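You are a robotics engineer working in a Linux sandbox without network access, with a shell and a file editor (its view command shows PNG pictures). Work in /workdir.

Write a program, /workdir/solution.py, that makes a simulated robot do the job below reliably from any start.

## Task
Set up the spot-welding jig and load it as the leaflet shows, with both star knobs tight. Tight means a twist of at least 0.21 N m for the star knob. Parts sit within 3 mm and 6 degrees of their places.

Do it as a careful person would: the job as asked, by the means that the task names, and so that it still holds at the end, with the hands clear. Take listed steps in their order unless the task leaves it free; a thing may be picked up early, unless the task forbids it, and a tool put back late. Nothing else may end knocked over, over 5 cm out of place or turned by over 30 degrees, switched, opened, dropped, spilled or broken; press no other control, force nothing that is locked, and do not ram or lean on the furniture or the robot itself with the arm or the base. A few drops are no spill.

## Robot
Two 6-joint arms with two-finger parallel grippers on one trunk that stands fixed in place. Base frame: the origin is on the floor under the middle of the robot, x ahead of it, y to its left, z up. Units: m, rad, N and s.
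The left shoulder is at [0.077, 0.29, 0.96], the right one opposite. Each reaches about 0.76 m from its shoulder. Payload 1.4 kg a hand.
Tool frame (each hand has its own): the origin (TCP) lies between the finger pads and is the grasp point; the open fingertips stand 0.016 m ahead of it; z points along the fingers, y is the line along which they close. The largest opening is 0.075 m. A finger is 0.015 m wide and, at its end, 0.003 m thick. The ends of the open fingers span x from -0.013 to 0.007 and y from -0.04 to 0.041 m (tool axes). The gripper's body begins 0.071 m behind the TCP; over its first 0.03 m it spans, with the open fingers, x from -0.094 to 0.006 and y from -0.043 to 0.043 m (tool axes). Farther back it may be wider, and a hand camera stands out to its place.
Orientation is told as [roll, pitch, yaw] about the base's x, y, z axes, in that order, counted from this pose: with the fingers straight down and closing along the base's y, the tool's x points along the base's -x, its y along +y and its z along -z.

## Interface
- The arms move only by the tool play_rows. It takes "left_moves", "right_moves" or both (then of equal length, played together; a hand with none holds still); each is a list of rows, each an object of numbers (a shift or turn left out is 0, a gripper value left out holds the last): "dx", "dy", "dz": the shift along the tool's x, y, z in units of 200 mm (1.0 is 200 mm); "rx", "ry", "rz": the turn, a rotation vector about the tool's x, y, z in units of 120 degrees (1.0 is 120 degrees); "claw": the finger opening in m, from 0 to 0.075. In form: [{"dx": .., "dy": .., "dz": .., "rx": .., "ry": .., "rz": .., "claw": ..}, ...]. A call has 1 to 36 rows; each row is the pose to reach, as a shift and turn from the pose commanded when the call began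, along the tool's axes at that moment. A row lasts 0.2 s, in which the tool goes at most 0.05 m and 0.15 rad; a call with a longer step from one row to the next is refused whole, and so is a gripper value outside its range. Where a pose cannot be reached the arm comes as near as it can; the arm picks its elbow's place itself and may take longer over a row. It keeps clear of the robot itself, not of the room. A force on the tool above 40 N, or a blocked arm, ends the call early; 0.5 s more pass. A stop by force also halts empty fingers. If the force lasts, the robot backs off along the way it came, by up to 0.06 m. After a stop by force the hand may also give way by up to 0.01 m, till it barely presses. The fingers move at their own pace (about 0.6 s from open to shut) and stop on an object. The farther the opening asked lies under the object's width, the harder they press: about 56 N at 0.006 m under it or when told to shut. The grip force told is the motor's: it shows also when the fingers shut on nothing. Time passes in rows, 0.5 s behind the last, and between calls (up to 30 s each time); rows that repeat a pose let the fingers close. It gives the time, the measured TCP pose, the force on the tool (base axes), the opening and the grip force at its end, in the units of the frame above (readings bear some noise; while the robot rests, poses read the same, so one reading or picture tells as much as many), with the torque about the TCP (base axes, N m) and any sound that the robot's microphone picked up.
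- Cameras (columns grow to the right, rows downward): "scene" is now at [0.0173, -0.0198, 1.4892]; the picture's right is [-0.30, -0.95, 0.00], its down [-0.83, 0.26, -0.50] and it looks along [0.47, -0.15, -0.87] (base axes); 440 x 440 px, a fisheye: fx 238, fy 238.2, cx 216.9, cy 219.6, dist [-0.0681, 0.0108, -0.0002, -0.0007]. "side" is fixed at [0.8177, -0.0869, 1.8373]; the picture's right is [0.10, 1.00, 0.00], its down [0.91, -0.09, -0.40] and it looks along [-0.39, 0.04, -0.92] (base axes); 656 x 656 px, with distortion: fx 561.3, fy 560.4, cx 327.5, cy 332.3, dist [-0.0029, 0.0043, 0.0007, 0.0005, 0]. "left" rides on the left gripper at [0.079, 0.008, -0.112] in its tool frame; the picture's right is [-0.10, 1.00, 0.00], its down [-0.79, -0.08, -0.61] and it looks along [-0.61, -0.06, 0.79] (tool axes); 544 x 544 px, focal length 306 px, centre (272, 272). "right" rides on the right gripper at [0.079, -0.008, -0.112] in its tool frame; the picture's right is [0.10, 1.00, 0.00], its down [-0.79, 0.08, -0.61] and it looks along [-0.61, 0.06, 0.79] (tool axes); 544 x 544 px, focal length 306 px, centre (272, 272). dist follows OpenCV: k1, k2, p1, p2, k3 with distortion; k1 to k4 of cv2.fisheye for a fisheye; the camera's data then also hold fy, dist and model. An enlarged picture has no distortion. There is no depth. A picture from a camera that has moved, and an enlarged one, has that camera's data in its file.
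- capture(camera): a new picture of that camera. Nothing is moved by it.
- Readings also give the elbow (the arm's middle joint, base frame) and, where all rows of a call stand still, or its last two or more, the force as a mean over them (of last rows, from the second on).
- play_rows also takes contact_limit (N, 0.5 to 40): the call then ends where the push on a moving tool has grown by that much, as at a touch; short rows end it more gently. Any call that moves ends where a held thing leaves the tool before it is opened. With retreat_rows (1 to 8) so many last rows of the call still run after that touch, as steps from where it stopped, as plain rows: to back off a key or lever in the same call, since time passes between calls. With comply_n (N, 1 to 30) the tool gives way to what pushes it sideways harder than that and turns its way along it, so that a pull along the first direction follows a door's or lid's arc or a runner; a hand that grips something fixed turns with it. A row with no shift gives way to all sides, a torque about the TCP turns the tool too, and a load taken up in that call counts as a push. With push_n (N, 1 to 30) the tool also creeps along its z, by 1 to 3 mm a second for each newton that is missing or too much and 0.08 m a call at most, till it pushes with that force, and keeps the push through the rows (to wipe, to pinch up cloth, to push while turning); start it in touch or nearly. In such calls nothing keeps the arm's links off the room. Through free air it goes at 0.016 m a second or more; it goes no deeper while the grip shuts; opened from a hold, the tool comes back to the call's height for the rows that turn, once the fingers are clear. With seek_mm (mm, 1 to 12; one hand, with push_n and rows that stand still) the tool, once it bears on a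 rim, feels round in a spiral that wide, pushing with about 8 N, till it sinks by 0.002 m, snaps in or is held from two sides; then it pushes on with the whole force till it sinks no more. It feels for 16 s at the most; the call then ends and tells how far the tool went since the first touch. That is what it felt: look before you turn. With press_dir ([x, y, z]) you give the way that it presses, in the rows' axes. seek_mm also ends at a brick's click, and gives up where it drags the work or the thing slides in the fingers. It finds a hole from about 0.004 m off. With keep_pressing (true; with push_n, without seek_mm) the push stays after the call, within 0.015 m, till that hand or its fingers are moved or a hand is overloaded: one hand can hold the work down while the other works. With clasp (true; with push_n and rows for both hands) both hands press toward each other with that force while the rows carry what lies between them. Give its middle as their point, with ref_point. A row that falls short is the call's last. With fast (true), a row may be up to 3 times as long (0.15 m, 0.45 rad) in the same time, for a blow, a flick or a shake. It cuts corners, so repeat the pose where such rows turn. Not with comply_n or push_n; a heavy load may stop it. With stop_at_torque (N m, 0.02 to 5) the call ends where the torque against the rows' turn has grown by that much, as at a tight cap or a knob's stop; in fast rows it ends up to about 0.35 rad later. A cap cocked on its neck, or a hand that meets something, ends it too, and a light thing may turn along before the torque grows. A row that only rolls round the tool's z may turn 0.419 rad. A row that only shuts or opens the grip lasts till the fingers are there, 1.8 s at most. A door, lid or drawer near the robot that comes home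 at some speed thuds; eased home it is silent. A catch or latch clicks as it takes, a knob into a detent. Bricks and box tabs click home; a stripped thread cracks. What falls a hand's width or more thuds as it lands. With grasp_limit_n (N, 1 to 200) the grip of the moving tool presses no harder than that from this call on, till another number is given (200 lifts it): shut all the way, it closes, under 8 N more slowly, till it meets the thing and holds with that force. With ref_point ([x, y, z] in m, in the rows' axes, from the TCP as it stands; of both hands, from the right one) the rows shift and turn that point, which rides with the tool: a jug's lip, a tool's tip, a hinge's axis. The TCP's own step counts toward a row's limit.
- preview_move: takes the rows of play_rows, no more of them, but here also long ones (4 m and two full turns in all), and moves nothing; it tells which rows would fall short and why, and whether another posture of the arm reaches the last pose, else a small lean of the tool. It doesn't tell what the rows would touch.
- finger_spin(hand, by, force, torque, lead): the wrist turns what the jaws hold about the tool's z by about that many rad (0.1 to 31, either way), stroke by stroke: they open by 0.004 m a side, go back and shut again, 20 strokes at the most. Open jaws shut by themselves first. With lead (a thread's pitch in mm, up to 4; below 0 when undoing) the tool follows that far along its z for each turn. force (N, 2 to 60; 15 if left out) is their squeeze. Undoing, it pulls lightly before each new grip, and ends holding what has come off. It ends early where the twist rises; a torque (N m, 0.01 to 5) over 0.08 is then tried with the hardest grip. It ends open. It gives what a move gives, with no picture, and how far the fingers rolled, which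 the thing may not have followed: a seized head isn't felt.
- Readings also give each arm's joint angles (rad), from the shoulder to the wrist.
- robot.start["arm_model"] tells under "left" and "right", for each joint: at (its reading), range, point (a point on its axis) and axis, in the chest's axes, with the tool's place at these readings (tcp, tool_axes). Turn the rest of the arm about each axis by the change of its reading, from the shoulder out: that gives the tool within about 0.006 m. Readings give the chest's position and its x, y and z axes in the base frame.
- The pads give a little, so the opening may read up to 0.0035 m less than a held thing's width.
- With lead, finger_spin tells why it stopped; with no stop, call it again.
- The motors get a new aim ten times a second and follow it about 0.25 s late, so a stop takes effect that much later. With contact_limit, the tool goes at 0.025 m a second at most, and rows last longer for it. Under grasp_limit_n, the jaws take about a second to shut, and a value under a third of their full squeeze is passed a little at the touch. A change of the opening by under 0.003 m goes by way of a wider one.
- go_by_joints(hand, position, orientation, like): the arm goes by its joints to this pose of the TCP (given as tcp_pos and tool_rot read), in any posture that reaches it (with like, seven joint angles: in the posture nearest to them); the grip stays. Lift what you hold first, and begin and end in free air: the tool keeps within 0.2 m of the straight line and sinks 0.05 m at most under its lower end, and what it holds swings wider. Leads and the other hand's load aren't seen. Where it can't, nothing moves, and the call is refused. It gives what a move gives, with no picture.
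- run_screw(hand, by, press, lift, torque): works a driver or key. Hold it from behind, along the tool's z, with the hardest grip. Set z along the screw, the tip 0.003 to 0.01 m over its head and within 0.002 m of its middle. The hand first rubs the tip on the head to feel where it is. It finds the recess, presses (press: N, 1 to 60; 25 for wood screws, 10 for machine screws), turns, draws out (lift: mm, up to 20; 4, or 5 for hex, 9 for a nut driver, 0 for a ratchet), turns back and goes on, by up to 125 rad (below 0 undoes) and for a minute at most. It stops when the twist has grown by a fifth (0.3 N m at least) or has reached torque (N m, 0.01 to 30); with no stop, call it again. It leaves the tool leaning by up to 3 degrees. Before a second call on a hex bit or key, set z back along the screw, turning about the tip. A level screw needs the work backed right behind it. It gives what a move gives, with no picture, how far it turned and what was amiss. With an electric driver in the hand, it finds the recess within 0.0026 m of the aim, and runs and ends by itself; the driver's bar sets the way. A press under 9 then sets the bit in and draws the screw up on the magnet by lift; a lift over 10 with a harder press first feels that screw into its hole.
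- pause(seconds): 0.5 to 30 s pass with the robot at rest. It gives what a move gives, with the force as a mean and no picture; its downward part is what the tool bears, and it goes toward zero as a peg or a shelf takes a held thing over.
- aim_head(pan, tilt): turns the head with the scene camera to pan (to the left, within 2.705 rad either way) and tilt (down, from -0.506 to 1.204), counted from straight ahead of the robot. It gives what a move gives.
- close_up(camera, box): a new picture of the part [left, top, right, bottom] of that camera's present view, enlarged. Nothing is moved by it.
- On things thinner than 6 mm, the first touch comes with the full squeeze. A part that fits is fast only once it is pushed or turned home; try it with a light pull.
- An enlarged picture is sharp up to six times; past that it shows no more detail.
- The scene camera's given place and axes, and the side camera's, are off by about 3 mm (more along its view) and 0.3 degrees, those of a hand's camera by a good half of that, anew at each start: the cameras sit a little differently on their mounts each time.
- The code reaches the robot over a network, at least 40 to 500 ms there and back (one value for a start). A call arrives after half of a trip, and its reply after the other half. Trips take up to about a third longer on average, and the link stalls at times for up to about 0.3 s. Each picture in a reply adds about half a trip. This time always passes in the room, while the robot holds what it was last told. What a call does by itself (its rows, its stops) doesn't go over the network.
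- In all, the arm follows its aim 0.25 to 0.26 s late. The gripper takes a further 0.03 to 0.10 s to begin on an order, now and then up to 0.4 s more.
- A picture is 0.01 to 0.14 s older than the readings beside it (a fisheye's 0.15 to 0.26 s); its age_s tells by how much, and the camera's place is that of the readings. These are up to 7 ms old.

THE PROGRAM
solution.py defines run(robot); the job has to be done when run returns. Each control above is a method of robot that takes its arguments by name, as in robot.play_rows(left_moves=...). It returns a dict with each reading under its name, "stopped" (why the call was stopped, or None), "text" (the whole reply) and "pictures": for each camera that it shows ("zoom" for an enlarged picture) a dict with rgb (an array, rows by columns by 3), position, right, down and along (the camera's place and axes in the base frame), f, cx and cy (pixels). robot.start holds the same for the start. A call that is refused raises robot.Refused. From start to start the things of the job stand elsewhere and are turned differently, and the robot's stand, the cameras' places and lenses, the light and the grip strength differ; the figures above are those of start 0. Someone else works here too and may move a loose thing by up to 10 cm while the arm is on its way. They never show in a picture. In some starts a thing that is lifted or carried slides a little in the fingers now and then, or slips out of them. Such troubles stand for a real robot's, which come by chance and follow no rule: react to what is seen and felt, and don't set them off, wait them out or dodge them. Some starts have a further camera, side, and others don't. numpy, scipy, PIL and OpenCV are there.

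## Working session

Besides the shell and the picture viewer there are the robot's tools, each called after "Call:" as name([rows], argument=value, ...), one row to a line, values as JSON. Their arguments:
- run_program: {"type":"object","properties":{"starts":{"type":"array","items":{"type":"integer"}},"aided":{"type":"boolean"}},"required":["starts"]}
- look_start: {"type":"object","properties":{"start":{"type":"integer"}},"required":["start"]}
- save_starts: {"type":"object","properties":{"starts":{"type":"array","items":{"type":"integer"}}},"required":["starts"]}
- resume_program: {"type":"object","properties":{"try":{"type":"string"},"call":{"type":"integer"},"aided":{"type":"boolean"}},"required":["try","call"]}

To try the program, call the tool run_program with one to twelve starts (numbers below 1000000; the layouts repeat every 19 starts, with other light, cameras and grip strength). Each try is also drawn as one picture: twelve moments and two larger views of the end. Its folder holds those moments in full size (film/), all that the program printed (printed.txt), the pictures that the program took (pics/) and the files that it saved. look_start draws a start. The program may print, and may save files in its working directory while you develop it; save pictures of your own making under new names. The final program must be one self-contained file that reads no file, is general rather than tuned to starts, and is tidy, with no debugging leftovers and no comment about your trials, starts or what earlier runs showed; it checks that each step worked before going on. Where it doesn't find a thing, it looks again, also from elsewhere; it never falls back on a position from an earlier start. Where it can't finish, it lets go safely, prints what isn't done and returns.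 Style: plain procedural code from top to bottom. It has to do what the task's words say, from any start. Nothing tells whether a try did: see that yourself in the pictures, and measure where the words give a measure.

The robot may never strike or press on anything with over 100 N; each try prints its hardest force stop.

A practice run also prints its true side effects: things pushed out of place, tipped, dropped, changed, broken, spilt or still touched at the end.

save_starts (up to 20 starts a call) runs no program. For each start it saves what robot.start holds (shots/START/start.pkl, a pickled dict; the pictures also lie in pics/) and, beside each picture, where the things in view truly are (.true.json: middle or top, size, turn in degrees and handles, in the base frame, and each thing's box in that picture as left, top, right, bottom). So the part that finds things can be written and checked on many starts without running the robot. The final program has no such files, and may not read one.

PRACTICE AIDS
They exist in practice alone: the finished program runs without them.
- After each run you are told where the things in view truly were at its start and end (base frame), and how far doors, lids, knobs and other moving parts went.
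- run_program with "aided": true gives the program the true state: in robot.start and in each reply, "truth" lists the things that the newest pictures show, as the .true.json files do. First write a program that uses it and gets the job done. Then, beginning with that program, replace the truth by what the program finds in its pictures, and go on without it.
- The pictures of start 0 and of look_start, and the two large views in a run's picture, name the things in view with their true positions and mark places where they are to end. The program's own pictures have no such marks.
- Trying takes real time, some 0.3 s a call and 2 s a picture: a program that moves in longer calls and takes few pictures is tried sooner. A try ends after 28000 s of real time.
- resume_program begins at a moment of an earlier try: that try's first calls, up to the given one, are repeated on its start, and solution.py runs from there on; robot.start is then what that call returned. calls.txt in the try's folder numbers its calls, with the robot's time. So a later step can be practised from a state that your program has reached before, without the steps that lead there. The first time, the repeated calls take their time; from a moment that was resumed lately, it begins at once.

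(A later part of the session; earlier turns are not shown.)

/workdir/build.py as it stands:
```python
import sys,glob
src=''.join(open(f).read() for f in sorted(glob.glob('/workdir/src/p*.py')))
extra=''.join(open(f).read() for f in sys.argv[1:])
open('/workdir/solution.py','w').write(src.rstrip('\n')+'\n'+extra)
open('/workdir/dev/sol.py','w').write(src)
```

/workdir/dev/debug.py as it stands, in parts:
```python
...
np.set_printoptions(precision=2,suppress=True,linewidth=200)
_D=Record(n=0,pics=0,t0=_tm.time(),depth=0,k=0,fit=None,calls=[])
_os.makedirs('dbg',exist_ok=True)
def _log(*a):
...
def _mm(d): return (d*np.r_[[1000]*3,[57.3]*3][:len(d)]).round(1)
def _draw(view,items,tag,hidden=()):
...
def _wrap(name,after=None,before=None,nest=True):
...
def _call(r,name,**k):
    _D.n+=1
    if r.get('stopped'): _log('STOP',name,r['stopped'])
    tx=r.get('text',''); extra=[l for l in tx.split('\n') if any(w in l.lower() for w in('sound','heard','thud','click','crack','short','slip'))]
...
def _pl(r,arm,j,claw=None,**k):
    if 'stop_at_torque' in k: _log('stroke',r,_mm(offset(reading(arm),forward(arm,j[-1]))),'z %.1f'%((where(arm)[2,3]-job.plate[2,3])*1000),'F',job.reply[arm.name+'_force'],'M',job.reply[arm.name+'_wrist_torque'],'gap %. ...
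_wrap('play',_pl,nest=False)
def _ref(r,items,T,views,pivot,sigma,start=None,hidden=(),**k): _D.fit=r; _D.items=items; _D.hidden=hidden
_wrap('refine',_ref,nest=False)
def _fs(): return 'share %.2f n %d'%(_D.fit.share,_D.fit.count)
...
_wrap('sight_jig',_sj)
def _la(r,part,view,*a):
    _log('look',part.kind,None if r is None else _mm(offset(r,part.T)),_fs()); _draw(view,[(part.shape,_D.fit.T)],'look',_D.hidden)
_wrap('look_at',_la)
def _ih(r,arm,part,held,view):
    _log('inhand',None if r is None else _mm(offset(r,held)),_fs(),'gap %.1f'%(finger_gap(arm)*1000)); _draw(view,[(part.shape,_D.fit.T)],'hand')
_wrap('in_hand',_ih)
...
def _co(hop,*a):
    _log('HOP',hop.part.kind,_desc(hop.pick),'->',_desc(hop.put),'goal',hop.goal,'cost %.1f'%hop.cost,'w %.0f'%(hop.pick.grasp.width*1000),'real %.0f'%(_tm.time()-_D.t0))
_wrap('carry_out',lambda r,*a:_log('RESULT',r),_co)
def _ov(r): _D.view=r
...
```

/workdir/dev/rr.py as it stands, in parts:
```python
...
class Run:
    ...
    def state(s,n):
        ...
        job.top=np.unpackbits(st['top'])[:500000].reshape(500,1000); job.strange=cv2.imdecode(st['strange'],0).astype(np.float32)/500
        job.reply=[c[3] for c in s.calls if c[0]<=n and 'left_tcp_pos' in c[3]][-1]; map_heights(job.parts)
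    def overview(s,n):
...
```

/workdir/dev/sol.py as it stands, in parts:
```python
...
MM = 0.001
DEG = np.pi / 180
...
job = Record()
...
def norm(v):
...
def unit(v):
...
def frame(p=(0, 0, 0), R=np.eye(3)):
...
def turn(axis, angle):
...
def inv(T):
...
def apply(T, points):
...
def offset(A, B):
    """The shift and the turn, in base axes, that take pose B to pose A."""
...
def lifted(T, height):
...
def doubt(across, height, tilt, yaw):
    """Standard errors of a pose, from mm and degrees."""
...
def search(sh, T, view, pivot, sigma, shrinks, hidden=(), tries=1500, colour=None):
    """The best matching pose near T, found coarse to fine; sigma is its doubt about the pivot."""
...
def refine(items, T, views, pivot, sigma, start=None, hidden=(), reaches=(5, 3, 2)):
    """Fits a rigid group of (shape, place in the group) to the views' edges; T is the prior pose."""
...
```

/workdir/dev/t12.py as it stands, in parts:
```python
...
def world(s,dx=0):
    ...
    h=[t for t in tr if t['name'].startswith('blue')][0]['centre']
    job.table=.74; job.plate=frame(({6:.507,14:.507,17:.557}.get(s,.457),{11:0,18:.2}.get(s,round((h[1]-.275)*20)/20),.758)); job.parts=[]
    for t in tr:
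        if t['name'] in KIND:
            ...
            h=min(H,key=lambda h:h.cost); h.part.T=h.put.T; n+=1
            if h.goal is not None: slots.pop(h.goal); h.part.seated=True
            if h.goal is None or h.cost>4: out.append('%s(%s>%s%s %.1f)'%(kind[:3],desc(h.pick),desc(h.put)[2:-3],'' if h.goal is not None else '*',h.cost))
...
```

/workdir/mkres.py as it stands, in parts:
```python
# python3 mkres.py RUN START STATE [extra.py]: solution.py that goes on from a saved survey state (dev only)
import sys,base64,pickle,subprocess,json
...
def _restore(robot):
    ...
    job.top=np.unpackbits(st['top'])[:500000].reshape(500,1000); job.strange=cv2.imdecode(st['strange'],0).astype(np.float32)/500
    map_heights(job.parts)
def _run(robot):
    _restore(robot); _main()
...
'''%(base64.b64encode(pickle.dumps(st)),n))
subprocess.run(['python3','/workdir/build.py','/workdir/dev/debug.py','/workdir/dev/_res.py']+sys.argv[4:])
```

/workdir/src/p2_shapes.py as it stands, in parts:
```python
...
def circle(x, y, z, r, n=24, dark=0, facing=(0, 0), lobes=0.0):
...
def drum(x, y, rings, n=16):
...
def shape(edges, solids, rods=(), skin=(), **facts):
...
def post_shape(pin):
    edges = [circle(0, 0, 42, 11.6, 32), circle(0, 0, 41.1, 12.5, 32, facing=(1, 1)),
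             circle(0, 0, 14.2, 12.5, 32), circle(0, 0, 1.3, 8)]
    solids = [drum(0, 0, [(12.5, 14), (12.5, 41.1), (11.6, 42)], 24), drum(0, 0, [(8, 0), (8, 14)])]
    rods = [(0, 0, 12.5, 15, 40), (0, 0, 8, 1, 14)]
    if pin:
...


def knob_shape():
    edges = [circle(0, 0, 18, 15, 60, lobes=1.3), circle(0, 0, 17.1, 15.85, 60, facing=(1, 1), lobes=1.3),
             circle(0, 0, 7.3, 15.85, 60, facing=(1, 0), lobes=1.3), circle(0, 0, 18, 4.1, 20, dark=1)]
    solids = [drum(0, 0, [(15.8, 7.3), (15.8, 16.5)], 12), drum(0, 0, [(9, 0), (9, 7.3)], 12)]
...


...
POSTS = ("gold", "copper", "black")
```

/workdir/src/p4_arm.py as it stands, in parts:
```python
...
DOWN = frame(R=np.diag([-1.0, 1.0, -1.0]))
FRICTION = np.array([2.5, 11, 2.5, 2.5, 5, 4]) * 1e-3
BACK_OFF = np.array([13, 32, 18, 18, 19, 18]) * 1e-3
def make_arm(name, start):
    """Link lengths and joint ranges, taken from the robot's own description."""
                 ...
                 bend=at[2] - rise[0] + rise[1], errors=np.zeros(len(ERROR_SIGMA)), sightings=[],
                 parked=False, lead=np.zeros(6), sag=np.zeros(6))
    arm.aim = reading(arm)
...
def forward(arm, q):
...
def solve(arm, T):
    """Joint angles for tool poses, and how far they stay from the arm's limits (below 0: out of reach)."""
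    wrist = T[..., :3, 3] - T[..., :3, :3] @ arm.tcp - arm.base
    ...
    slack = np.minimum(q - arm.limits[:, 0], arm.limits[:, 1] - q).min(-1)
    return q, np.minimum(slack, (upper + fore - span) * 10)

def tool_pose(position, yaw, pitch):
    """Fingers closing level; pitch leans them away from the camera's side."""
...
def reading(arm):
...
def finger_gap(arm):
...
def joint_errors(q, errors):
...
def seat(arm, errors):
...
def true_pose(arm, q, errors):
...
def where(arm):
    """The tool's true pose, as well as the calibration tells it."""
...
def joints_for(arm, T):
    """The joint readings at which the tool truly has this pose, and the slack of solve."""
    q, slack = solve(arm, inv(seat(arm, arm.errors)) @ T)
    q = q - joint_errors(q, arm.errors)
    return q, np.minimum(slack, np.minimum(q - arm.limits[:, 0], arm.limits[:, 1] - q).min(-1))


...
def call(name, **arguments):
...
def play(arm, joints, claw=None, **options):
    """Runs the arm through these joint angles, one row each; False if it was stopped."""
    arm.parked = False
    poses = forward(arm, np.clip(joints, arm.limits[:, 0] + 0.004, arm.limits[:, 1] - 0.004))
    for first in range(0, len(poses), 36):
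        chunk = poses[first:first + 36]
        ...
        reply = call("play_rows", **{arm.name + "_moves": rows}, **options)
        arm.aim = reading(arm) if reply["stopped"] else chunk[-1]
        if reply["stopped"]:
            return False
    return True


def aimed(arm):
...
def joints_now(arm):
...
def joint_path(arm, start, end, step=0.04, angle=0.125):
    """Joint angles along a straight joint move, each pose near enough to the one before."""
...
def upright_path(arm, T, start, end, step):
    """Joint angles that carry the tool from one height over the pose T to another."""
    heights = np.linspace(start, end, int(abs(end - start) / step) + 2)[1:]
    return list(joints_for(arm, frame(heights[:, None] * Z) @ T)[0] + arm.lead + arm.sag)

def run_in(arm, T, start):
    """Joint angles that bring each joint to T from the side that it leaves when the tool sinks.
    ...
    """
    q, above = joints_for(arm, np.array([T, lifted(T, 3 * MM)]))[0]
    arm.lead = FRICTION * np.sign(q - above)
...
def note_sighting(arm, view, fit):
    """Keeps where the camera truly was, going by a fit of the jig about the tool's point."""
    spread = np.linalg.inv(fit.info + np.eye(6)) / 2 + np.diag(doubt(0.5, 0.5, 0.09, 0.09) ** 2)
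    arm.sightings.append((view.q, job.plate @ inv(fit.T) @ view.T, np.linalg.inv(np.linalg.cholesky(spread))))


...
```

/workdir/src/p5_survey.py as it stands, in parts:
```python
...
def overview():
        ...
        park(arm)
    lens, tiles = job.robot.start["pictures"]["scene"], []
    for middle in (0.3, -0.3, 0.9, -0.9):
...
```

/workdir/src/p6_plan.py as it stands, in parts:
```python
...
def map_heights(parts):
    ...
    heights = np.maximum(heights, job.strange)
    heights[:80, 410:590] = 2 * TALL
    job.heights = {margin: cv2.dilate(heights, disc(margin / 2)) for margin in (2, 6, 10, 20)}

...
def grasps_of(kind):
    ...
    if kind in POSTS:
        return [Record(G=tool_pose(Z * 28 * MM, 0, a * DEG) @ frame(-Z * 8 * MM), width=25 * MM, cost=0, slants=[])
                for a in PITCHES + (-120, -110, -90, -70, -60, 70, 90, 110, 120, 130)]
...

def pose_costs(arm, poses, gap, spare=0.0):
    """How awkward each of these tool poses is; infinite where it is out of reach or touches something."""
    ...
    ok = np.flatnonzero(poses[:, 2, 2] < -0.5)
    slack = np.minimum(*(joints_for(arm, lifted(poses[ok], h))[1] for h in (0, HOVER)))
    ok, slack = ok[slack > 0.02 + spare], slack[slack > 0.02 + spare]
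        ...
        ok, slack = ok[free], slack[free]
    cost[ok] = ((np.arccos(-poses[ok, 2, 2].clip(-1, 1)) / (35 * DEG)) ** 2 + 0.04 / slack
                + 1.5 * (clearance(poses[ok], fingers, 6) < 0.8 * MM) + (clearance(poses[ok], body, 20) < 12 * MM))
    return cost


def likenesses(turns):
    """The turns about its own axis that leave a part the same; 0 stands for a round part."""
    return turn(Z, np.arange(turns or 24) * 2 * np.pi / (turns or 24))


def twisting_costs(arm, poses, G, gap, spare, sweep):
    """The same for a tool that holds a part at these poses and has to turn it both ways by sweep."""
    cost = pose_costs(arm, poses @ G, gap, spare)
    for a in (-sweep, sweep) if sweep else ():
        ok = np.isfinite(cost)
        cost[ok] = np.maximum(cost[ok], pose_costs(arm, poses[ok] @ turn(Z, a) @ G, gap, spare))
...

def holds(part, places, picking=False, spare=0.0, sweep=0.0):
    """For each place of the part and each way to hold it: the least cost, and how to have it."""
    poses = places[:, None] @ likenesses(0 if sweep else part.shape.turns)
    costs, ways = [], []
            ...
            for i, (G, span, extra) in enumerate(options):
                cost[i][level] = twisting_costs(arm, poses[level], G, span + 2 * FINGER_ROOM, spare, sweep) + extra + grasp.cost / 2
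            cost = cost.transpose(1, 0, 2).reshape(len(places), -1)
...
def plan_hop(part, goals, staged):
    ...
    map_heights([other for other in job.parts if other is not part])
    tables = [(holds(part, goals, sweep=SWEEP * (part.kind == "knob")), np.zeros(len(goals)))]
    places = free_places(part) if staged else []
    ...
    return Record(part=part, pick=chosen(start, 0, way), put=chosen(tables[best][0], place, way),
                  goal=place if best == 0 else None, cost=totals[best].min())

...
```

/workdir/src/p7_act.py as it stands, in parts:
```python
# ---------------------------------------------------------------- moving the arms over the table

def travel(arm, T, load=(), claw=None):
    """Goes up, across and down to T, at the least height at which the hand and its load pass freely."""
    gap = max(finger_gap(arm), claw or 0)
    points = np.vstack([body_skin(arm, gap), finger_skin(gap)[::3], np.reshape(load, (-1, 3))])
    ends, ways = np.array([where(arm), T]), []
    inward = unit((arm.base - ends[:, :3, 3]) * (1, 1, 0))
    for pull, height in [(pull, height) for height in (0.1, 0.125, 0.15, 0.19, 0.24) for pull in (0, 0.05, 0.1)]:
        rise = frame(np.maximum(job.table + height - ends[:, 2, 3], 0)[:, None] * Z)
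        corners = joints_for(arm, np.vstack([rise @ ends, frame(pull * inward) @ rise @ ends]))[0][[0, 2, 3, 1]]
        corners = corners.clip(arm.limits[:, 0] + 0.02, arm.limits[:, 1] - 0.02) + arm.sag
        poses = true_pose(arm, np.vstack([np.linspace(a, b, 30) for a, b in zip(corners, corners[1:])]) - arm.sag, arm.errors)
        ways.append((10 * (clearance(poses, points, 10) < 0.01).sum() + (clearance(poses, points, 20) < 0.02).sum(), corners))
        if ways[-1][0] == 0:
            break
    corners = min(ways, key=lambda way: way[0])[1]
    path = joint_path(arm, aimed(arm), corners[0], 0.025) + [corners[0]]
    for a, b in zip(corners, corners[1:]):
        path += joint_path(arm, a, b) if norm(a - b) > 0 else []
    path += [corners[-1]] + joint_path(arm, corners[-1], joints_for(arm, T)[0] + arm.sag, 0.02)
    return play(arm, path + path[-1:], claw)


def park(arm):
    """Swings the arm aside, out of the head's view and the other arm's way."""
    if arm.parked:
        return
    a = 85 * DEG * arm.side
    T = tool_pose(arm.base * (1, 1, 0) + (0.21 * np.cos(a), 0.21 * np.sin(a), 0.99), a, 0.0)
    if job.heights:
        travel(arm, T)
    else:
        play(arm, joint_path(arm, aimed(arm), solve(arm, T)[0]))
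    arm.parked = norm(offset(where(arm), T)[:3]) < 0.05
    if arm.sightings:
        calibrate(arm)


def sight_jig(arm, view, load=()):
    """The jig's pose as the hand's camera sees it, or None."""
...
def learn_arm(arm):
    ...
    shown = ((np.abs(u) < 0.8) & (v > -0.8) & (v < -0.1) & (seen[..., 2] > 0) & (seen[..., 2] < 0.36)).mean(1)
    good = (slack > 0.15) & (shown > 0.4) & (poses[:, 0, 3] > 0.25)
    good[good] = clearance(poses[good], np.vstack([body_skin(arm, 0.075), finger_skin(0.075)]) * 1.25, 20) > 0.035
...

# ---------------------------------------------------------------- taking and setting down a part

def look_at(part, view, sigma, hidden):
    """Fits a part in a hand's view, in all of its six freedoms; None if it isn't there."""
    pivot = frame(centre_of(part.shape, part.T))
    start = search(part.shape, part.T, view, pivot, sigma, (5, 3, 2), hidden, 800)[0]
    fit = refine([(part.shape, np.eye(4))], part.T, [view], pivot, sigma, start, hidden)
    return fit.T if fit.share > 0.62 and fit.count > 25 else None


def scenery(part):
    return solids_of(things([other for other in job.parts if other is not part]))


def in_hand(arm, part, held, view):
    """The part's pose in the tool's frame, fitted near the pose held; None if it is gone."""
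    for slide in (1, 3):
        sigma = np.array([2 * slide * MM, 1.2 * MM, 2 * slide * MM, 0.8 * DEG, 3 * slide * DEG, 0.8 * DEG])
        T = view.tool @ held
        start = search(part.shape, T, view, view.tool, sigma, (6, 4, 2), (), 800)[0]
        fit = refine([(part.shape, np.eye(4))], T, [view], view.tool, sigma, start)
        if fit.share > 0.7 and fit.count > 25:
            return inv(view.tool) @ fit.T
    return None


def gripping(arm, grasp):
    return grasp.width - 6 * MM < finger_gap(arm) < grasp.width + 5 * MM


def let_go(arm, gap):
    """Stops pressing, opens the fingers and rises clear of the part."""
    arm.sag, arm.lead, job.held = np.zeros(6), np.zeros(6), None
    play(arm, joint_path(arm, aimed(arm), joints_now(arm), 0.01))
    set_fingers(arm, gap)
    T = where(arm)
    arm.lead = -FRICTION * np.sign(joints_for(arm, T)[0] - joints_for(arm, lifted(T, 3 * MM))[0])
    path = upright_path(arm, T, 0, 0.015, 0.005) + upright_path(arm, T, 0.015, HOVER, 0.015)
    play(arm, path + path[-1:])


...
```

```bash
cd /workdir; python3 - <<'E'
def sub(p,*pairs):
    s=open(p).read()
    for a,b in pairs:
        assert s.count(a)==1,(p,a,s.count(a))
        s=s.replace(a,b)
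    open(p,'w').write(s)
sub('src/p2_shapes.py',
('''    edges = [circle(0, 0, 42, 11.6, 32), circle(0, 0, 41.1, 12.5, 32, facing=(1, 1)),
             circle(0, 0, 14.2, 12.5, 32), circle(0, 0, 1.3, 8)]
    solids = [drum(0, 0, [(12.5, 14), (12.5, 41.1), (11.6, 42)], 24), drum(0, 0, [(8, 0), (8, 14)])]
    rods = [(0, 0, 12.5, 15, 40), (0, 0, 8, 1, 14)]''','''    edges = [circle(0, 0, 42, 11.45, 40), circle(0, 0, 41, 12.4, 40, facing=(1, 1)),
             circle(0, 0, 14.6, 12.4, 40), circle(0, 0, 1.3, 8)]
    solids = [drum(0, 0, [(12.4, 14.4), (12.4, 41), (11.45, 42)], 24), drum(0, 0, [(8, 0), (8, 14.4)])]
    rods = [(0, 0, 12.4, 15, 40), (0, 0, 8, 1, 14)]'''),
('''    edges = [circle(0, 0, 18, 15, 60, lobes=1.3), circle(0, 0, 17.1, 15.85, 60, facing=(1, 1), lobes=1.3),
             circle(0, 0, 7.3, 15.85, 60, facing=(1, 0), lobes=1.3), circle(0, 0, 18, 4.1, 20, dark=1)]''',
'''    edges = [circle(0, 0, 18, 15.6, 60, lobes=1.3), circle(0, 0, 17.1, 16.3, 60, facing=(1, 1), lobes=1.3),
             circle(0, 0, 7, 16.3, 60, facing=(1, 0), lobes=1.3), circle(0, 0, 18, 4.1, 20, dark=1)]'''))
sub('src/p4_arm.py',
("parked=False, lead","parked=False, astray=False, lead"),
("return q, np.minimum(slack, (upper + fore - span) * 10)","return q, np.minimum(slack, (upper + fore - span) * STRETCH)"),
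("FRICTION = np.array","STRETCH = 5\nFRICTION = np.array"),
('''    """Joint angles for tool poses, and how far they stay from the arm's limits (below 0: out of reach)."""''',
'''    """Joint angles for tool poses, and their slack: how far they stay from the joints' limits, or STRETCH
    times how far from full stretch. Below 0, the pose is out of reach."""'''),
('''    """The joint readings at which the tool truly has this pose, and the slack of solve."""
    q, slack = solve(arm, inv(seat(arm, arm.errors)) @ T)
    q = q - joint_errors(q, arm.errors)
    return q, np.minimum(slack, np.minimum(q - arm.limits[:, 0], arm.limits[:, 1] - q).min(-1))
''','''    """The joint readings at which the tool truly has this pose, and the least slack, read or true."""
    q, slack = solve(arm, inv(seat(arm, arm.errors)) @ T)
    q = q - joint_errors(q, arm.errors)
    read = np.minimum(q - arm.limits[:, 0], arm.limits[:, 1] - q).min(-1)
    return q, np.min([slack, read, solve(arm, T)[1]], 0)


def inward(arm, poses):
    return unit((arm.base - poses[..., :3, 3]) * (1, 1, 0))


def over(arm, T, heights):
    """Poses at these heights over T, drawn toward the shoulder where the arm would be too stretched."""
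    poses = frame(np.multiply.outer(heights, Z)) @ T
    least = np.minimum(joints_for(arm, T)[1], 0.04) + np.minimum(heights, 0.04) / 2
    for _ in range(3):
        lack = np.clip(least - joints_for(arm, poses)[1], 0, 0.15) / STRETCH
        poses = frame(inward(arm, poses) * lack[..., None]) @ poses
    return poses
'''),
('''    """Runs the arm through these joint angles, one row each; False if it was stopped."""
    arm.parked = False
    poses = forward(arm, np.clip(joints, arm.limits[:, 0] + 0.004, arm.limits[:, 1] - 0.004))
''','''    """Runs the arm through these joint angles, a row or more for each; False if it was stopped."""
    arm.parked = False
    joints = np.clip(joints, arm.limits[:, 0] + 0.004, arm.limits[:, 1] - 0.004)
    poses = forward(arm, [q for a, b in zip([aimed(arm), *joints], joints) for q in joint_path(arm, a, b, 0.045, 0.14)])
'''),
('''        arm.aim = reading(arm) if reply["stopped"] else chunk[-1]
        if reply["stopped"]:
            return False
    return True
''','''        arm.aim = chunk[-1]
        if reply["stopped"] or "out of reach" in reply["text"] or "push_n" in options:
            arm.aim, arm.astray = reading(arm), True
            return False
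    return True


def regain(arm):
    """After a stop, the pose last commanded is known only roughly: this commands a known one."""
    if arm.astray:
        names = [arm.name + reading for reading in ("_tcp_pos", "_tool_rot", "_joint angles")]
        aim, (position, orientation, like) = reading(arm), (list(job.reply[name]) for name in names)
        try:
            call("go_by_joints", hand=arm.name, position=position, orientation=orientation, like=like)
            arm.aim, arm.astray = aim, False
        except job.robot.Refused:
            arm.aim = reading(arm)
'''),
("return list(joints_for(arm, frame(heights[:, None] * Z) @ T)[0] + arm.lead + arm.sag)","return list(joints_for(arm, over(arm, T, heights))[0] + arm.lead + arm.sag)"),
("q, above = joints_for(arm, np.array([T, lifted(T, 3 * MM)]))[0]","q, above = joints_for(arm, over(arm, T, np.array([0, 3 * MM])))[0]"),
('''    spread = np.linalg.inv(fit.info + np.eye(6)) / 2 + np.diag(doubt(0.5, 0.5, 0.09, 0.09) ** 2)
    arm.sightings.append((view.q, job.plate @ inv(fit.T) @ view.T, np.linalg.inv(np.linalg.cholesky(spread))))''',
'''    spread = np.linalg.inv(fit.info + np.eye(6)) / 2 + np.diag(doubt(0.5, 0.5, 0.09, 0.09) ** 2)
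    if joints_for(arm, view.tool)[1] > 0.07:
        arm.sightings.append((view.q, job.plate @ inv(fit.T) @ view.T, np.linalg.inv(np.linalg.cholesky(spread))))'''))
sub('src/p5_survey.py',
('''    lens, tiles = job.robot.start["pictures"]["scene"], []''','''    lens, tiles = job.lens, []'''))
sub('src/p6_plan.py',
('''    heights[:80, 410:590] = 2 * TALL
''','''    heights[:72, 350:650] = heights[:80, 410:590] = 2 * TALL
    for arm in job.arms:
        cv2.circle(heights, [int(i) for i in cell(arm.base)[::-1]], 45, 2 * TALL, -1)
'''),
('''def pose_costs(arm, poses, gap, spare=0.0):''','''def pose_costs(arm, poses, gap, spare=0.0, rise=0.005):'''),
("for h in (0, HOVER)))","for h in (0, rise)))"),
("+ 0.04 / slack\n","+ 0.12 / slack.clip(0.02)\n"),
('''(clearance(poses[ok], body, 20) < 12 * MM))
    return cost''','''(clearance(poses[ok], body, 20) < 12 * MM))
    for name, T in job.failures:
        miss = np.abs(poses[ok] - T)
        cost[ok] += 3 * (name == arm.name) * (miss[:, :3, 3].max(1) < 0.025) * (miss[:, :3, :3].max((1, 2)) < 0.3)
    return cost'''),
('''def twisting_costs(arm, poses, G, gap, spare, sweep):
    """The same for a tool that holds a part at these poses and has to turn it both ways by sweep."""
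    cost = pose_costs(arm, poses @ G, gap, spare)
    for a in (-sweep, sweep) if sweep else ():
''','''def holding_costs(arm, kind, poses, G, gap, spare, final):
    """The same for a tool that holds a part at these poses. On the jig, it has to come straight down,
    and to be free to turn a knob both ways."""
    cost = pose_costs(arm, poses @ G, gap, spare, 0.03 if final else 0.005)
    for a in (-SWEEP, SWEEP) if final and kind == "knob" else ():
'''),
('''def likenesses(turns):
    """The turns about its own axis that leave a part the same; 0 stands for a round part."""
    return turn(Z, np.arange(turns or 24) * 2 * np.pi / (turns or 24))
''','''def likenesses(part, final):
    """The turns about its own axis that make no odds to a part."""
    turns = 24 if part.kind in POSTS or final and part.kind == "knob" else part.shape.turns
    return turn(Z, np.arange(turns) * 2 * np.pi / turns)
'''),
("def holds(part, places, picking=False, spare=0.0, sweep=0.0):","def holds(part, places, picking=False, spare=0.0, final=False):"),
("likenesses(0 if sweep else part.shape.turns)","likenesses(part, final)"),
("cost[i][level] = twisting_costs(arm, poses[level], G, span + 2 * FINGER_ROOM, spare, sweep) + extra + grasp.cost / 2",
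 "cost[i][level] = holding_costs(arm, part.kind, poses[level], G, span + 2 * FINGER_ROOM, spare, final)\n                cost[i] += extra + grasp.cost / 2"),
('holds(part, goals, sweep=SWEEP * (part.kind == "knob"))','holds(part, goals, final=True)'),
("width=25 * MM, cost=0, slants=[])","width=25 * MM, cost=2 * (-70 < a < -5), slants=[])"),
)
s=open('src/p7_act.py').read()
sight=s[s.index("def sight_jig"):s.index("# ---------------------------------------------------------------- taking and")]
open('src/p7_act.py','w').write('''# ---------------------------------------------------------------- moving the arms over the table

def travel(arm, T, load=(), claw=None):
    """Goes to T, passing close over whatever is in the way, and round what is tall."""
    regain(arm)
    gap = max(finger_gap(arm), claw or 0)
    points = np.vstack([body_skin(arm, gap), finger_skin(gap)[::3], np.reshape(load, (-1, 3))])
    start, end = joints_now(arm), joints_for(arm, T)[0]
    straight = true_pose(arm, np.array([start] + joint_path(arm, start, end, 0.025, 0.1)), arm.errors)
    index = np.arange(len(straight))
    apart = np.maximum(np.abs(index[:, None] - index) - 1, 0)
    bulge = np.clip(np.minimum(index, index[::-1]) / 3, 0, 1)[:, None] * inward(arm, straight)
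    ways = []
    for pull in (0, 0.03, 0.06, 0.1, -0.04):
        poses = frame(pull * bulge) @ straight
        need = (0.028 - clearance(poses, points, 20)).clip(0, 0.12)
        lift = (need - 0.012 * apart).max(1)
        q = joints_for(arm, over(arm, poses, lift))[0].clip(arm.limits[:, 0] + 0.02, arm.limits[:, 1] - 0.02)
        tight = (0.012 - clearance(true_pose(arm, q, arm.errors), points, 10)).clip(0, 0.03)
        ways.append((lift.mean() + abs(pull) / 4 + 20 * tight.sum(), q + arm.sag))
    q = min(ways, key=lambda way: way[0])[1]
    path = joint_path(arm, aimed(arm), q[0], 0.02) + list(q) + q[-1:].tolist() + joint_path(arm, q[-1], end + arm.sag, 0.02)
    return play(arm, path + path[-1:] * 2, claw)


def park(arm):
    """Swings the arm aside, out of the head's view and the other arm's way."""
    a = 85 * DEG * arm.side
    T = tool_pose(arm.base * (1, 1, 0) + (0.22 * np.cos(a), 0.22 * np.sin(a), 0.99), a, 0.0)
    for _ in range(3):
        if arm.parked:
            return
        arm.parked = travel(arm, T) if job.heights else play(arm, [solve(arm, T)[0]])
        if arm.sightings:
            calibrate(arm)


'''+sight.replace("good = (slack > 0.15)","good = (slack > 0.17)")+'''# ---------------------------------------------------------------- taking and setting down a part

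def scenery(part):
    return solids_of(things([other for other in job.parts if other is not part]))


def best_fit(part, view, pivot, guesses, hidden=()):
    """Fits the part near each of the guesses (a pose and its doubt); a later one has to explain clearly more."""
    best, most = None, 0
    for T, sigma in guesses:
        start = search(part.shape, T, view, pivot, sigma, (8, 5, 3, 2)[int(sigma[:3].max() < 5 * MM):], hidden, 800)[0]
        for begin in (T, start):
            fit = refine([(part.shape, np.eye(4))], T, [view], pivot, sigma, begin, hidden)
            if fit.share > 0.62 and fit.count > 25 and fit.share ** 2 * fit.count > 1.08 * most:
                best, most = fit.T, fit.share ** 2 * fit.count
    return best


def look_at(arm, part, T):
    """The pose of a resting part, fitted near T in a new picture of the hand's camera; None if it isn't there."""
    tilt = 0.4 if np.abs(T[2, :3]).max() > 0.999 else 3
    guesses = [(T, doubt(3 * wide, 1.5 * wide, tilt, 2.5 * turnable(part))) for wide in (1, 3)]
    return best_fit(part, hand_view(arm), frame(centre_of(part.shape, T)), guesses, scenery(part))


def in_hand(part, view, *helds):
    """The part's pose in the tool's frame, fitted near the poses held, allowing for a slide; None if it is gone."""
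    firm, slid = (np.r_[np.array(s[:3]) * MM, np.array(s[3:]) * DEG] for s in ((1.5, 1, 1.2, 0.8, 1, 0.8), (5, 1.5, 6, 2, 7, 2)))
    T = best_fit(part, view, view.tool, [(view.tool @ held, sigma) for sigma in (firm, slid) for held in helds])
    return None if T is None else inv(view.tool) @ T


def gripping(arm, grasp):
    return grasp.width - 6 * MM < finger_gap(arm) < grasp.width + 6 * MM


def let_go(arm, gap):
    """Stops pressing, opens the fingers and rises clear of the part."""
    arm.sag, job.held = np.zeros(6), None
    play(arm, joint_path(arm, aimed(arm), joints_now(arm), 0.01))
    set_fingers(arm, gap)
    T = where(arm)
    arm.lead = FRICTION * np.sign(joints_for(arm, lifted(T, 3 * MM))[0] - joints_for(arm, T)[0])
    path = upright_path(arm, T, 0, 0.015, 0.005) + upright_path(arm, T, 0.015, HOVER, 0.015)
    play(arm, path + path[-1:] * 2)


def approach(pick, part):
    """Brings the open hand over the part, guided by its camera; gives the part's pose, or None."""
    arm, T = pick.arm, pick.T
    if not travel(arm, over(arm, T @ pick.G, HOVER), claw=pick.gap):
        return None
    for _ in range(4):
        seen = look_at(arm, part, T)
        if seen is not None:
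            shift, T = norm(offset(seen @ pick.G, T @ pick.G)[:3]), seen
            if norm(offset(T, pick.T)[:3]) > 25 * MM or joints_for(arm, T @ pick.G)[1] < 0:
                break
            if shift < 4 * MM:
                return T
        if not settle(arm, over(arm, T @ pick.G, HOVER - 8 * MM), 0.01):
            break
    return None


def take(pick, part):
    """Grips the part and lifts it; gives its pose in the tool's frame, or None."""
    arm, part.T = pick.arm, pick.T
    T = approach(pick, part)
    if T is None:
        return None
    tool = T @ pick.G
    path = run_in(arm, over(arm, tool, 30 * MM), aimed(arm)) + upright_path(arm, tool, 30 * MM, 1 * MM, 4 * MM)
    if play(arm, path + path[-1:]) and offset(where(arm), tool)[2] < 6 * MM:
        if norm(offset(where(arm), tool)[:3]) > 2.5 * MM:
            settle(arm, tool, 2 * MM, 2)
        set_fingers(arm, 0, 5)
        if gripping(arm, pick.grasp):
            job.held, tool = part, where(arm)
            missed = offset(inv(tool) @ T, inv(pick.G))
            helds = [frame(missed[:3] * (1, 0, 1)) @ inv(pick.grasp.G)] + [inv(tool) @ T] * (pick.G is not pick.grasp.G)
            path = upright_path(arm, tool, 0, 0.02, 0.005) + upright_path(arm, tool, 0.02, HOVER, 0.01)
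            if play(arm, path + path[-1:]) and gripping(arm, pick.grasp):
                held = in_hand(part, hand_view(arm), *helds)
                if held is not None:
                    return held
                play(arm, upright_path(arm, tool, HOVER, 2 * MM, 0.008))
    let_go(arm, pick.gap)
    return None


def best_put(hop, held, places, final):
    """Of these places and their likenesses, the one that the part as it is held can best be put to."""
    poses = (places[:, None] @ likenesses(hop.part, final)).reshape(-1, 4, 4)
    cost = holding_costs(hop.pick.arm, hop.part.kind, lifted(poses, 2 * MM), inv(held), hop.put.gap, -0.015, final)
    return poses[cost.argmin()] if np.isfinite(cost).any() else None


def press_home(arm, tool, depth):
    """Lowers the part over its pins or into its hole, feeling around if it doesn't go down."""
    if not settle(arm, lifted(tool, depth + 4 * MM), 0.9 * MM if depth else 3 * MM):
        return False
    path = upright_path(arm, tool, depth + 4 * MM, max(depth - 5 * MM, 0), 1.5 * MM)
    path += upright_path(arm, tool, max(depth - 5 * MM, 0), -3 * MM, 3 * MM)
    play(arm, path + path[-1:])
    if depth and offset(where(arm), tool)[2] > min(2.5 * MM, depth / 2):
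        play(arm, [aimed(arm)] * 2, push_n=8, seek_mm=6, press_dir=(-arm.aim[2, :3]).tolist())
    return offset(where(arm), tool)[2] < (3 if depth else 6) * MM


def put(hop, held, goal, depth):
    """Carries the part to the goal and sets it there, still in the grip.

    Gives the pose held, None if the part is lost, and the goal as the hand saw it, None if it was missed.
    """
    arm, part, target = hop.pick.arm, hop.part, goal
    travel(arm, over(arm, goal @ inv(held), depth + 22 * MM), apply(held, part.shape.edges[::3, :3]))
    presses = 0
    for _ in range(6):
        if not gripping(arm, hop.pick.grasp) or presses == 3:
            break
        tool = target @ inv(held)
        if arm.astray:
            play(arm, joints_for(arm, over(arm, where(arm), np.array([0.005, 0.015, 0.015])))[0])
            regain(arm)
        settle(arm, over(arm, tool, depth + 14 * MM), 2.5 * MM, 2)
        view = hand_view(arm)
        seen = in_hand(part, view, held)
        if seen is None:
            continue
        held = seen
        jig = sight_jig(arm, view, [(part.shape, view.tool @ held)]) if depth else None
        target = target if jig is None else jig @ inv(job.plate) @ goal
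        change = offset(target @ inv(held), tool)
        if norm(change[:3]) < 4 * MM and norm(change[3:]) < 2.5 * DEG:
            presses += 1
            if press_home(arm, target @ inv(held), depth) and gripping(arm, hop.pick.grasp):
                return held, target
    return held if gripping(arm, hop.pick.grasp) else None, None


# ---------------------------------------------------------------- the knobs

THREAD = 1.25 * MM
TWIST = 0.35


def arc(arm, axis, G, start, end, sink=0.0):
    """Joint angles that turn the tool about the upright axis, and lower it by sink on the way."""
    share = np.linspace(0, 1, int(abs(end - start) / 0.12) + 2)[1:]
    poses = frame(-sink * share[:, None] * Z) @ axis @ turn(Z, start + (end - start) * share) @ G
    return list(joints_for(arm, poses)[0] + arm.sag)


def screw_down(arm, axis, G):
    """Turns the knob down its stud, stroke by stroke, till the twist rises; True if it did."""
    gap = 48 * MM
    angles = np.arange(-180, 181, 5) * DEG
    free = np.isfinite(pose_costs(arm, axis @ turn(Z, angles) @ G, gap, 0.01))
    high = angles[36 + np.r_[free[36:], False].argmin() - 1]
    low = angles[36 - np.r_[free[36::-1], False].argmin() + 1]
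    stroke = np.clip((high - low + 0.01) // (60 * DEG), 1, 3) * 60 * DEG
    end = min((high + low - stroke) / 2, -SWEEP)
    start, sink = 0, THREAD * stroke / (2 * np.pi)
    for _ in range(int(12 * MM / sink)):
        regain(arm)
        if not play(arm, arc(arm, lifted(axis, -2 * MM), G, start, end, sink), stop_at_torque=TWIST):
            return True
        axis, start = lifted(axis, -sink), end + stroke
        path = arc(arm, axis, G, end, start)
        play(arm, [aimed(arm)] * 3 + path + path[-1:], gap)
        set_fingers(arm, 0, 1)
    return False


# ---------------------------------------------------------------- the job

def slot(x, y, z, yaw=0):
    return frame(np.array((x, y, z)) * MM) @ turn(Z, yaw * DEG)


# The leaflet's steps: kind of part, its places on the plate, and how deep it goes over its guide.
STEPS = [("gold", [slot(x, y, -14) for x in (-50, 50) for y in (-50, 50)], 14 * MM),
         ("copper", [slot(0, y, -14) for y in (-50, 50)], 14 * MM),
         ("black", [slot(0, y, -14) for y in (-100, 100)], 14 * MM),
         ("panel", [slot(0, 0, 28)], 14 * MM),
         ("channel", [slot(0, y, 29.2) for y in (-50, 50)], 13 * MM),
         ("strap", [slot(0, 133 * s, 29.2, 90 * s) for s in (-1, 1)], 22.5 * MM),
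         ("knob", [slot(0, 136 * s, 49) for s in (-1, 1)], 2.6 * MM)]


def carry_out(hop, depth):
    """Makes one hop. A part that won't go onto the jig is set down on the table instead."""
    arm, part = hop.pick.arm, hop.part
    map_heights(job.parts)
    held = take(hop.pick, part)
    if held is None:
        job.failures.append((arm.name, hop.pick.T @ hop.pick.G))
        return
    map_heights([other for other in job.parts if other is not part])
    final, reached = hop.final, None
    goal = best_put(hop, held, hop.put.T[None], final)
    if goal is not None:
        held, reached = put(hop, held, goal, depth * final)
    if held is not None and reached is None:
        job.failures.append((arm.name, hop.put.T @ hop.put.G))
        goal, final = best_put(hop, held, np.vstack([free_places(part), part.T[None]]), False), False
        goal = part.T if goal is None else goal
        held, reached = put(hop, held, goal, 0)
    if reached is not None and final and part.kind == "knob":
        screw_down(arm, reached, inv(held))
        goal = lifted(goal, -7.8 * MM)
    let_go(arm, hop.put.gap)
    if reached is not None:
        part.T = goal
        T = look_at(arm, part, goal) if final else None
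        part.seated = T is not None and norm(offset(T, goal)[:3]) < 5 * MM
    map_heights(job.parts)


def open_slots(kind, slots):
    seated = [part.T for part in job.parts if part.kind == kind and part.seated]
    return [T for T in job.plate @ np.array(slots) if all(norm(offset(T, other)[:2]) > 0.01 for other in seated)]


def do_step(kind, slots, depth):
    idle = 0
    for _ in range(6 * len(slots) + 4):
        goals = np.array(open_slots(kind, slots))
        if len(goals) == 0 or idle == 3:
            break
        loose = [part for part in job.parts if part.kind == kind and not part.seated]
        hops = [hop for hop in (plan_hop(part, goals, False) for part in loose) if hop]
        if min([hop.cost for hop in hops] + [np.inf]) > 6:
            hops = [hop for hop in (plan_hop(part, goals, True) for part in loose) if hop]
        idle = 0 if hops else idle + 1
        if hops:
            hop = min(hops, key=lambda hop: hop.cost)
            map_heights(job.parts)
            if learn_arm(hop.pick.arm):
                carry_out(hop, depth)
        survey()
    return not open_slots(kind, slots)


def work():
    for kind, slots, depth in STEPS:
        if not do_step(kind, slots, depth):
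            print("Not done from this step on:", kind)
            return


def run(robot):
    job.robot, job.reply = robot, robot.start
    job.lens = {key: robot.start["pictures"]["scene"][key] for key in ("f", "cx", "cy", "dist")}
    job.parts, job.failures, job.held, job.heights, job.levelling = [], [], None, {}, np.eye(4)
    job.arms = [make_arm(name, robot.start) for name in ("left", "right")]
    call("aim_head", pan=0.0, tilt=1.035)
    if not find_plate(overview()):
        print("Nothing is done: the jig's plate was not found.")
        return
    survey()
    work()
''')
sub('src/p6_plan.py',("goal=place if best == 0 else None, cost","final=best == 0, cost"))
sub('dev/debug.py',
('''def _la(r,part,view,*a):
    _log('look',part.kind,None if r is None else _mm(offset(r,part.T)),_fs()); _draw(view,[(part.shape,_D.fit.T)],'look',_D.hidden)''',
'''def _hv(r,arm): _D.hv=r
_wrap('hand_view',_hv,nest=False)
def _sh(T): return 'share %.2f n %d'%next(((f.share,f.count) for f in _D.fits[::-1] if f.T is T),(_D.fit.share,_D.fit.count))
def _bf(r,*a): _D.best=r
_wrap('best_fit',_bf,nest=False)
def _la(r,arm,part,T):
    _log('look',part.kind,None if r is None else _mm(offset(r,T)),_sh(r),'slack %.2f'%joints_for(arm,where(arm))[1]); _draw(_D.hv,[(part.shape,_D.fit.T if r is None else r)],'look',_D.hidden)'''),
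("_D.fit=r; _D.items","_D.fit=r; _D.fits=_D.fits[-20:]+[r]; _D.items"),("fit=None,calls","fit=None,fits=[],calls"),
('''def _ih(r,arm,part,held,view):
    _log('inhand',None if r is None else _mm(offset(r,held)),_fs(),'gap %.1f'%(finger_gap(arm)*1000)); _draw(view,[(part.shape,_D.fit.T)],'hand')''',
'''def _ih(r,part,view,held,*a):
    _log('inhand',None if r is None else _mm(offset(r,held)),_sh(_D.best)); _draw(view,[(part.shape,_D.fit.T if r is None else _D.best)],'hand')'''),
("'goal',hop.goal,","'final',hop.final,"),
("_wrap('carry_out',lambda r,*a:_log('RESULT',r),_co)","_wrap('carry_out',lambda r,hop,*a:_log('RESULT',hop.part.seated or not hop.final and 'staged'),_co)"),
("    if r.get('stopped'): _log","    if name in('go_by_joints',) or 'push_n' in k: _log('NOTE',name,[l for l in r['text'].split('\\n') if not l.startswith(('left_','right_','chest','head','time','left joints','right joints'))])\n    if r.get('stopped'): _log"),
("'F',job.reply[arm.name+'_force'],'M'","[(t['centre'],t['yaw']) for t in job.reply.get('truth',[]) if 'knob' in t['name'] and norm(t['centre']-where(arm)[:3,3])<.04],'F',job.reply[arm.name+'_force'],'M'"),
)
sub('mkres.py',("    map_heights(job.parts)\n","    vars(job).setdefault('failures',[]); [vars(a).setdefault('astray',False) for a in job.arms]; map_heights(job.parts)\n"))
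sub('dev/rr.py',("[-1]; map_heights(job.parts)","[-1]; vars(job).setdefault('failures',[]); map_heights(job.parts)"))
sub('dev/t12.py',("job.parts=[]\n","job.parts=[]; job.failures=[]\n"),("if h.goal is not None: slots.pop(h.goal); h.part.seated=True","h.goal=int(np.argmin([norm(x[:3,3]-h.put.T[:3,3]) for x in slots])) if h.final else None\n            if h.goal is not None: slots.pop(h.goal); h.part.seated=True"))
E
python3 build.py; cd dev; (OMP_NUM_THREADS=1 timeout 550 python3 t12.py 0 0 1 2 3 4 5 6 7 8 9 > /tmp/a.txt 2>&1 &  OMP_NUM_THREADS=1 timeout 550 python3 t12.py 0 10 11 12 13 14 15 16 17 18 > /tmp/b.txt 2>&1; wait); cat /tmp/a.txt /tmp/b.txt | cut -c1-260
```

```text
0 16 hops 30 s gol(l p44 s0>p44 6.7) cop(l p40 s0>p40 5.5) str(r p-10 s0>p-10* 7.2)
1 17 hops 50 s gol(l p50 s0>p50 7.2) pan(r p0 s0>p0* 6.9) cha(r p0 s-13>p0* 6.3) cha(l p40 s20>p40 9.8)
2 16 hops 38 s gol(l p44 s0>p44 5.5) cha(l p20 s13>p20 4.6) cha(r p0 s-13>p0* 7.9)
3 15 hops 32 s cha(r p20 s-7>p20 4.4) kno(l p40 s0>p40 5.5)
4 16 hops 37 s gol(l p34 s0>p34 4.3) bla(l p0 s0>p0* 9.9) bla(l p-40 s0>p50 6.3) cha(r p27 s0>p27 5.0) kno(l p27 s0>p27 4.0)
5 16 hops 49 s gol(l p34 s0>p34 4.1) cop(l p0 s0>p0* 10.0) cop(l p-43 s0>p47 6.2) pan(r p27 s0>p27 4.2) cha(r p40 s-13>p40 8.0) str(l p20 s14>p20 5.1)
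6 16 hops 68 s gol(l p44 s0>p44 5.9) bla(l p34 s0>p34 4.4) bla(l p34 s0>p34 4.5) pan(l p40 s0>p40 5.9) cha(r p34 s-7>p34 5.0) cha(r p20 s20>p20* 10.4) kno(l p34 s0>p34 4.2)
7 17 hops 55 s bla(l p0 s0>p0* 9.4) bla(r p-37 s0>p53 5.5) cha(r p-10 s20>p-10* 10.5) str(l p27 s-14>p27 5.2) kno(l p27 s0>p27 4.5)
8 15 hops 41 s gol(l p27 s0>p27 4.0) bla(l p47 s0>p47 5.8) pan(r p34 s0>p34 4.5) cha(r p40 s0>p40 7.4) str(r p-10 s0>p-10 4.7)
9 15 hops 37 s gol(l p40 s0>p40 4.6) pan(r p27 s0>p27 4.3) cha(r p40 s-7>p40 7.4)
10 17 hops 34 s gol(l p20 s0>p20* 11.0) gol(l p-43 s0>p47 6.1) bla(l p34 s0>p34 4.2) cha(r p-10 s0>p-10* 8.8)
11 15 hops 28 s bla(l p0 s0>p0* 10.3) bla(l p-40 s0>p50 6.3) FAIL:channel[[0.695, -0.384]] kno(l p40 s0>p40 5.5)
12 15 hops 23 s gol(l p34 s0>p34 4.3) FAIL:gold[[0.706, 0.426]] pan(r p0 s0>p0* 7.3) cha(l p20 s20>p20 4.9) kno(l p34 s0>p34 4.4)
13 16 hops 40 s gol(l p34 s0>p34 4.2) pan(r p0 s0>p0* 6.7) cha(r p34 s-7>p34 7.9) cha(l p27 s-20>p27 11.9) kno(l p34 s0>p34 4.3)
14 17 hops 45 s gol(l p40 s0>p40 5.5) gol(l p27 s0>p27* 8.2) cop(l p34 s0>p34 4.3) cop(l p34 s0>p34* 7.8) bla(l p34 s0>p34 4.2) bla(r p34 s0>p34 5.2) cha(r p27 s-13>p27 4.7) cha(r p44 s0>p44 7.1)
15 17 hops 35 s gol(l p27 s0>p27* 7.7) cop(l p34 s0>p34 4.8) bla(l p0 s0>p0* 5.8) kno(l p27 s0>p27 4.0)
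16 16 hops 35 s gol(l p34 s0>p34 4.2) kno(l p40 s0>p40* 8.9)
17 13 hops 41 s gol(l p34 s0>p34 4.6) FAIL:gold[[0.701, 0.096]] cop(l p34 s0>p34 4.5) bla(r p47 s0>p47 7.4) pan(r p27 s0>p27 4.2) cha(r p44 s0>p44 7.2) str(r p27 s0>p27 4.1) FAIL:knob[[0.744, 0.214]]
18 16 hops 61 s bla(l p30 s0>p30* 11.6) bla(l p-43 s0>p47 6.2) cha(l p34 s0>p34 5.5) cha(l p40 s-14>p40 7.8)
```

```bash
cd /workdir; python3 mkres.py 10 13 384; python3 -c "import ast;ast.parse(open('solution.py').read())"; grep -c . solution.py
```

```text
1222
```

Call:
resume_program(try="runs/010_start13", call=384, aided=true)

```text
start 13: the program ran to its end; ended at 2003 s after 359 calls; force stops 0; side effects: none; picture: runs/013_start13/film.png
truly, at the start (base frame, m): locating post middle [0.317, 0.21, 0.768], turned -39.0 degrees; locating post middle [0.339, 0.653, 0.768], turned 22.0 degrees; locating post middle [0.315, 0.289, 0.768], turned -180.0 degrees; locating post middle [0.578, 0.599, 0.768], turned -72.0 degrees; rest post middle [0.283, 0.482, 0.761], turned 107.0 degrees; rest post middle [0.58, 0.472, 0.761], turned 116.0 degrees; backing post middle [0.519, 0.576, 0.761], turned -96.0 degrees; backing post middle [0.524, 0.393, 0.761], turned 69.0 degrees; ribbed panel middle [0.388, -0.245, 0.75], turned 110.0 degrees; steel channel middle [0.657, -0.002, 0.751], turned 82.0 degrees; clamp strap middle [0.326, 0.353, 0.746], turned -24.0 degrees; steel channel middle [0.619, -0.177, 0.751], turned 166.0 degrees; clamp strap middle [0.303, 0.109, 0.746], turned -17.0 degrees; star knob middle [0.502, 0.704, 0.749], turned -126.0 degrees; star knob middle [0.284, 0.617, 0.749], turned 43.0 degrees; blue post holder middle [0.44, 0.475, 0.749], turned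 -90.0 degrees
truly, at the end (base frame, m): locating post middle [0.41, 0.15, 0.772], turned 81.0 degrees; locating post middle [0.51, 0.25, 0.772], turned -37.0 degrees; locating post middle [0.41, 0.25, 0.772], turned 76.0 degrees; locating post middle [0.51, 0.15, 0.772], turned -116.0 degrees; rest post middle [0.46, 0.3, 0.765], turned -134.0 degrees; rest post middle [0.46, 0.1, 0.765], turned -49.0 degrees; backing post middle [0.46, 0.15, 0.765], turned -125.0 degrees; backing post middle [0.46, 0.25, 0.765], turned 40.0 degrees; ribbed panel middle [0.46, 0.199, 0.796], turned 90.0 degrees; steel channel middle [0.46, 0.25, 0.798], turned 90.0 degrees; clamp strap middle [0.46, 0.333, 0.794], turned 90.0 degrees; steel channel middle [0.459, 0.15, 0.798], turned 90.0 degrees; clamp strap middle [0.46, 0.067, 0.794], turned -90.0 degrees; star knob middle [0.46, 0.064, 0.808], turned 43.0 degrees; star knob middle [0.46, 0.336, 0.808], turned -56.0 degrees; blue post holder middle [0.44, 0.475, 0.749], turned -90.0 degrees
Not done from this step on: knob
```

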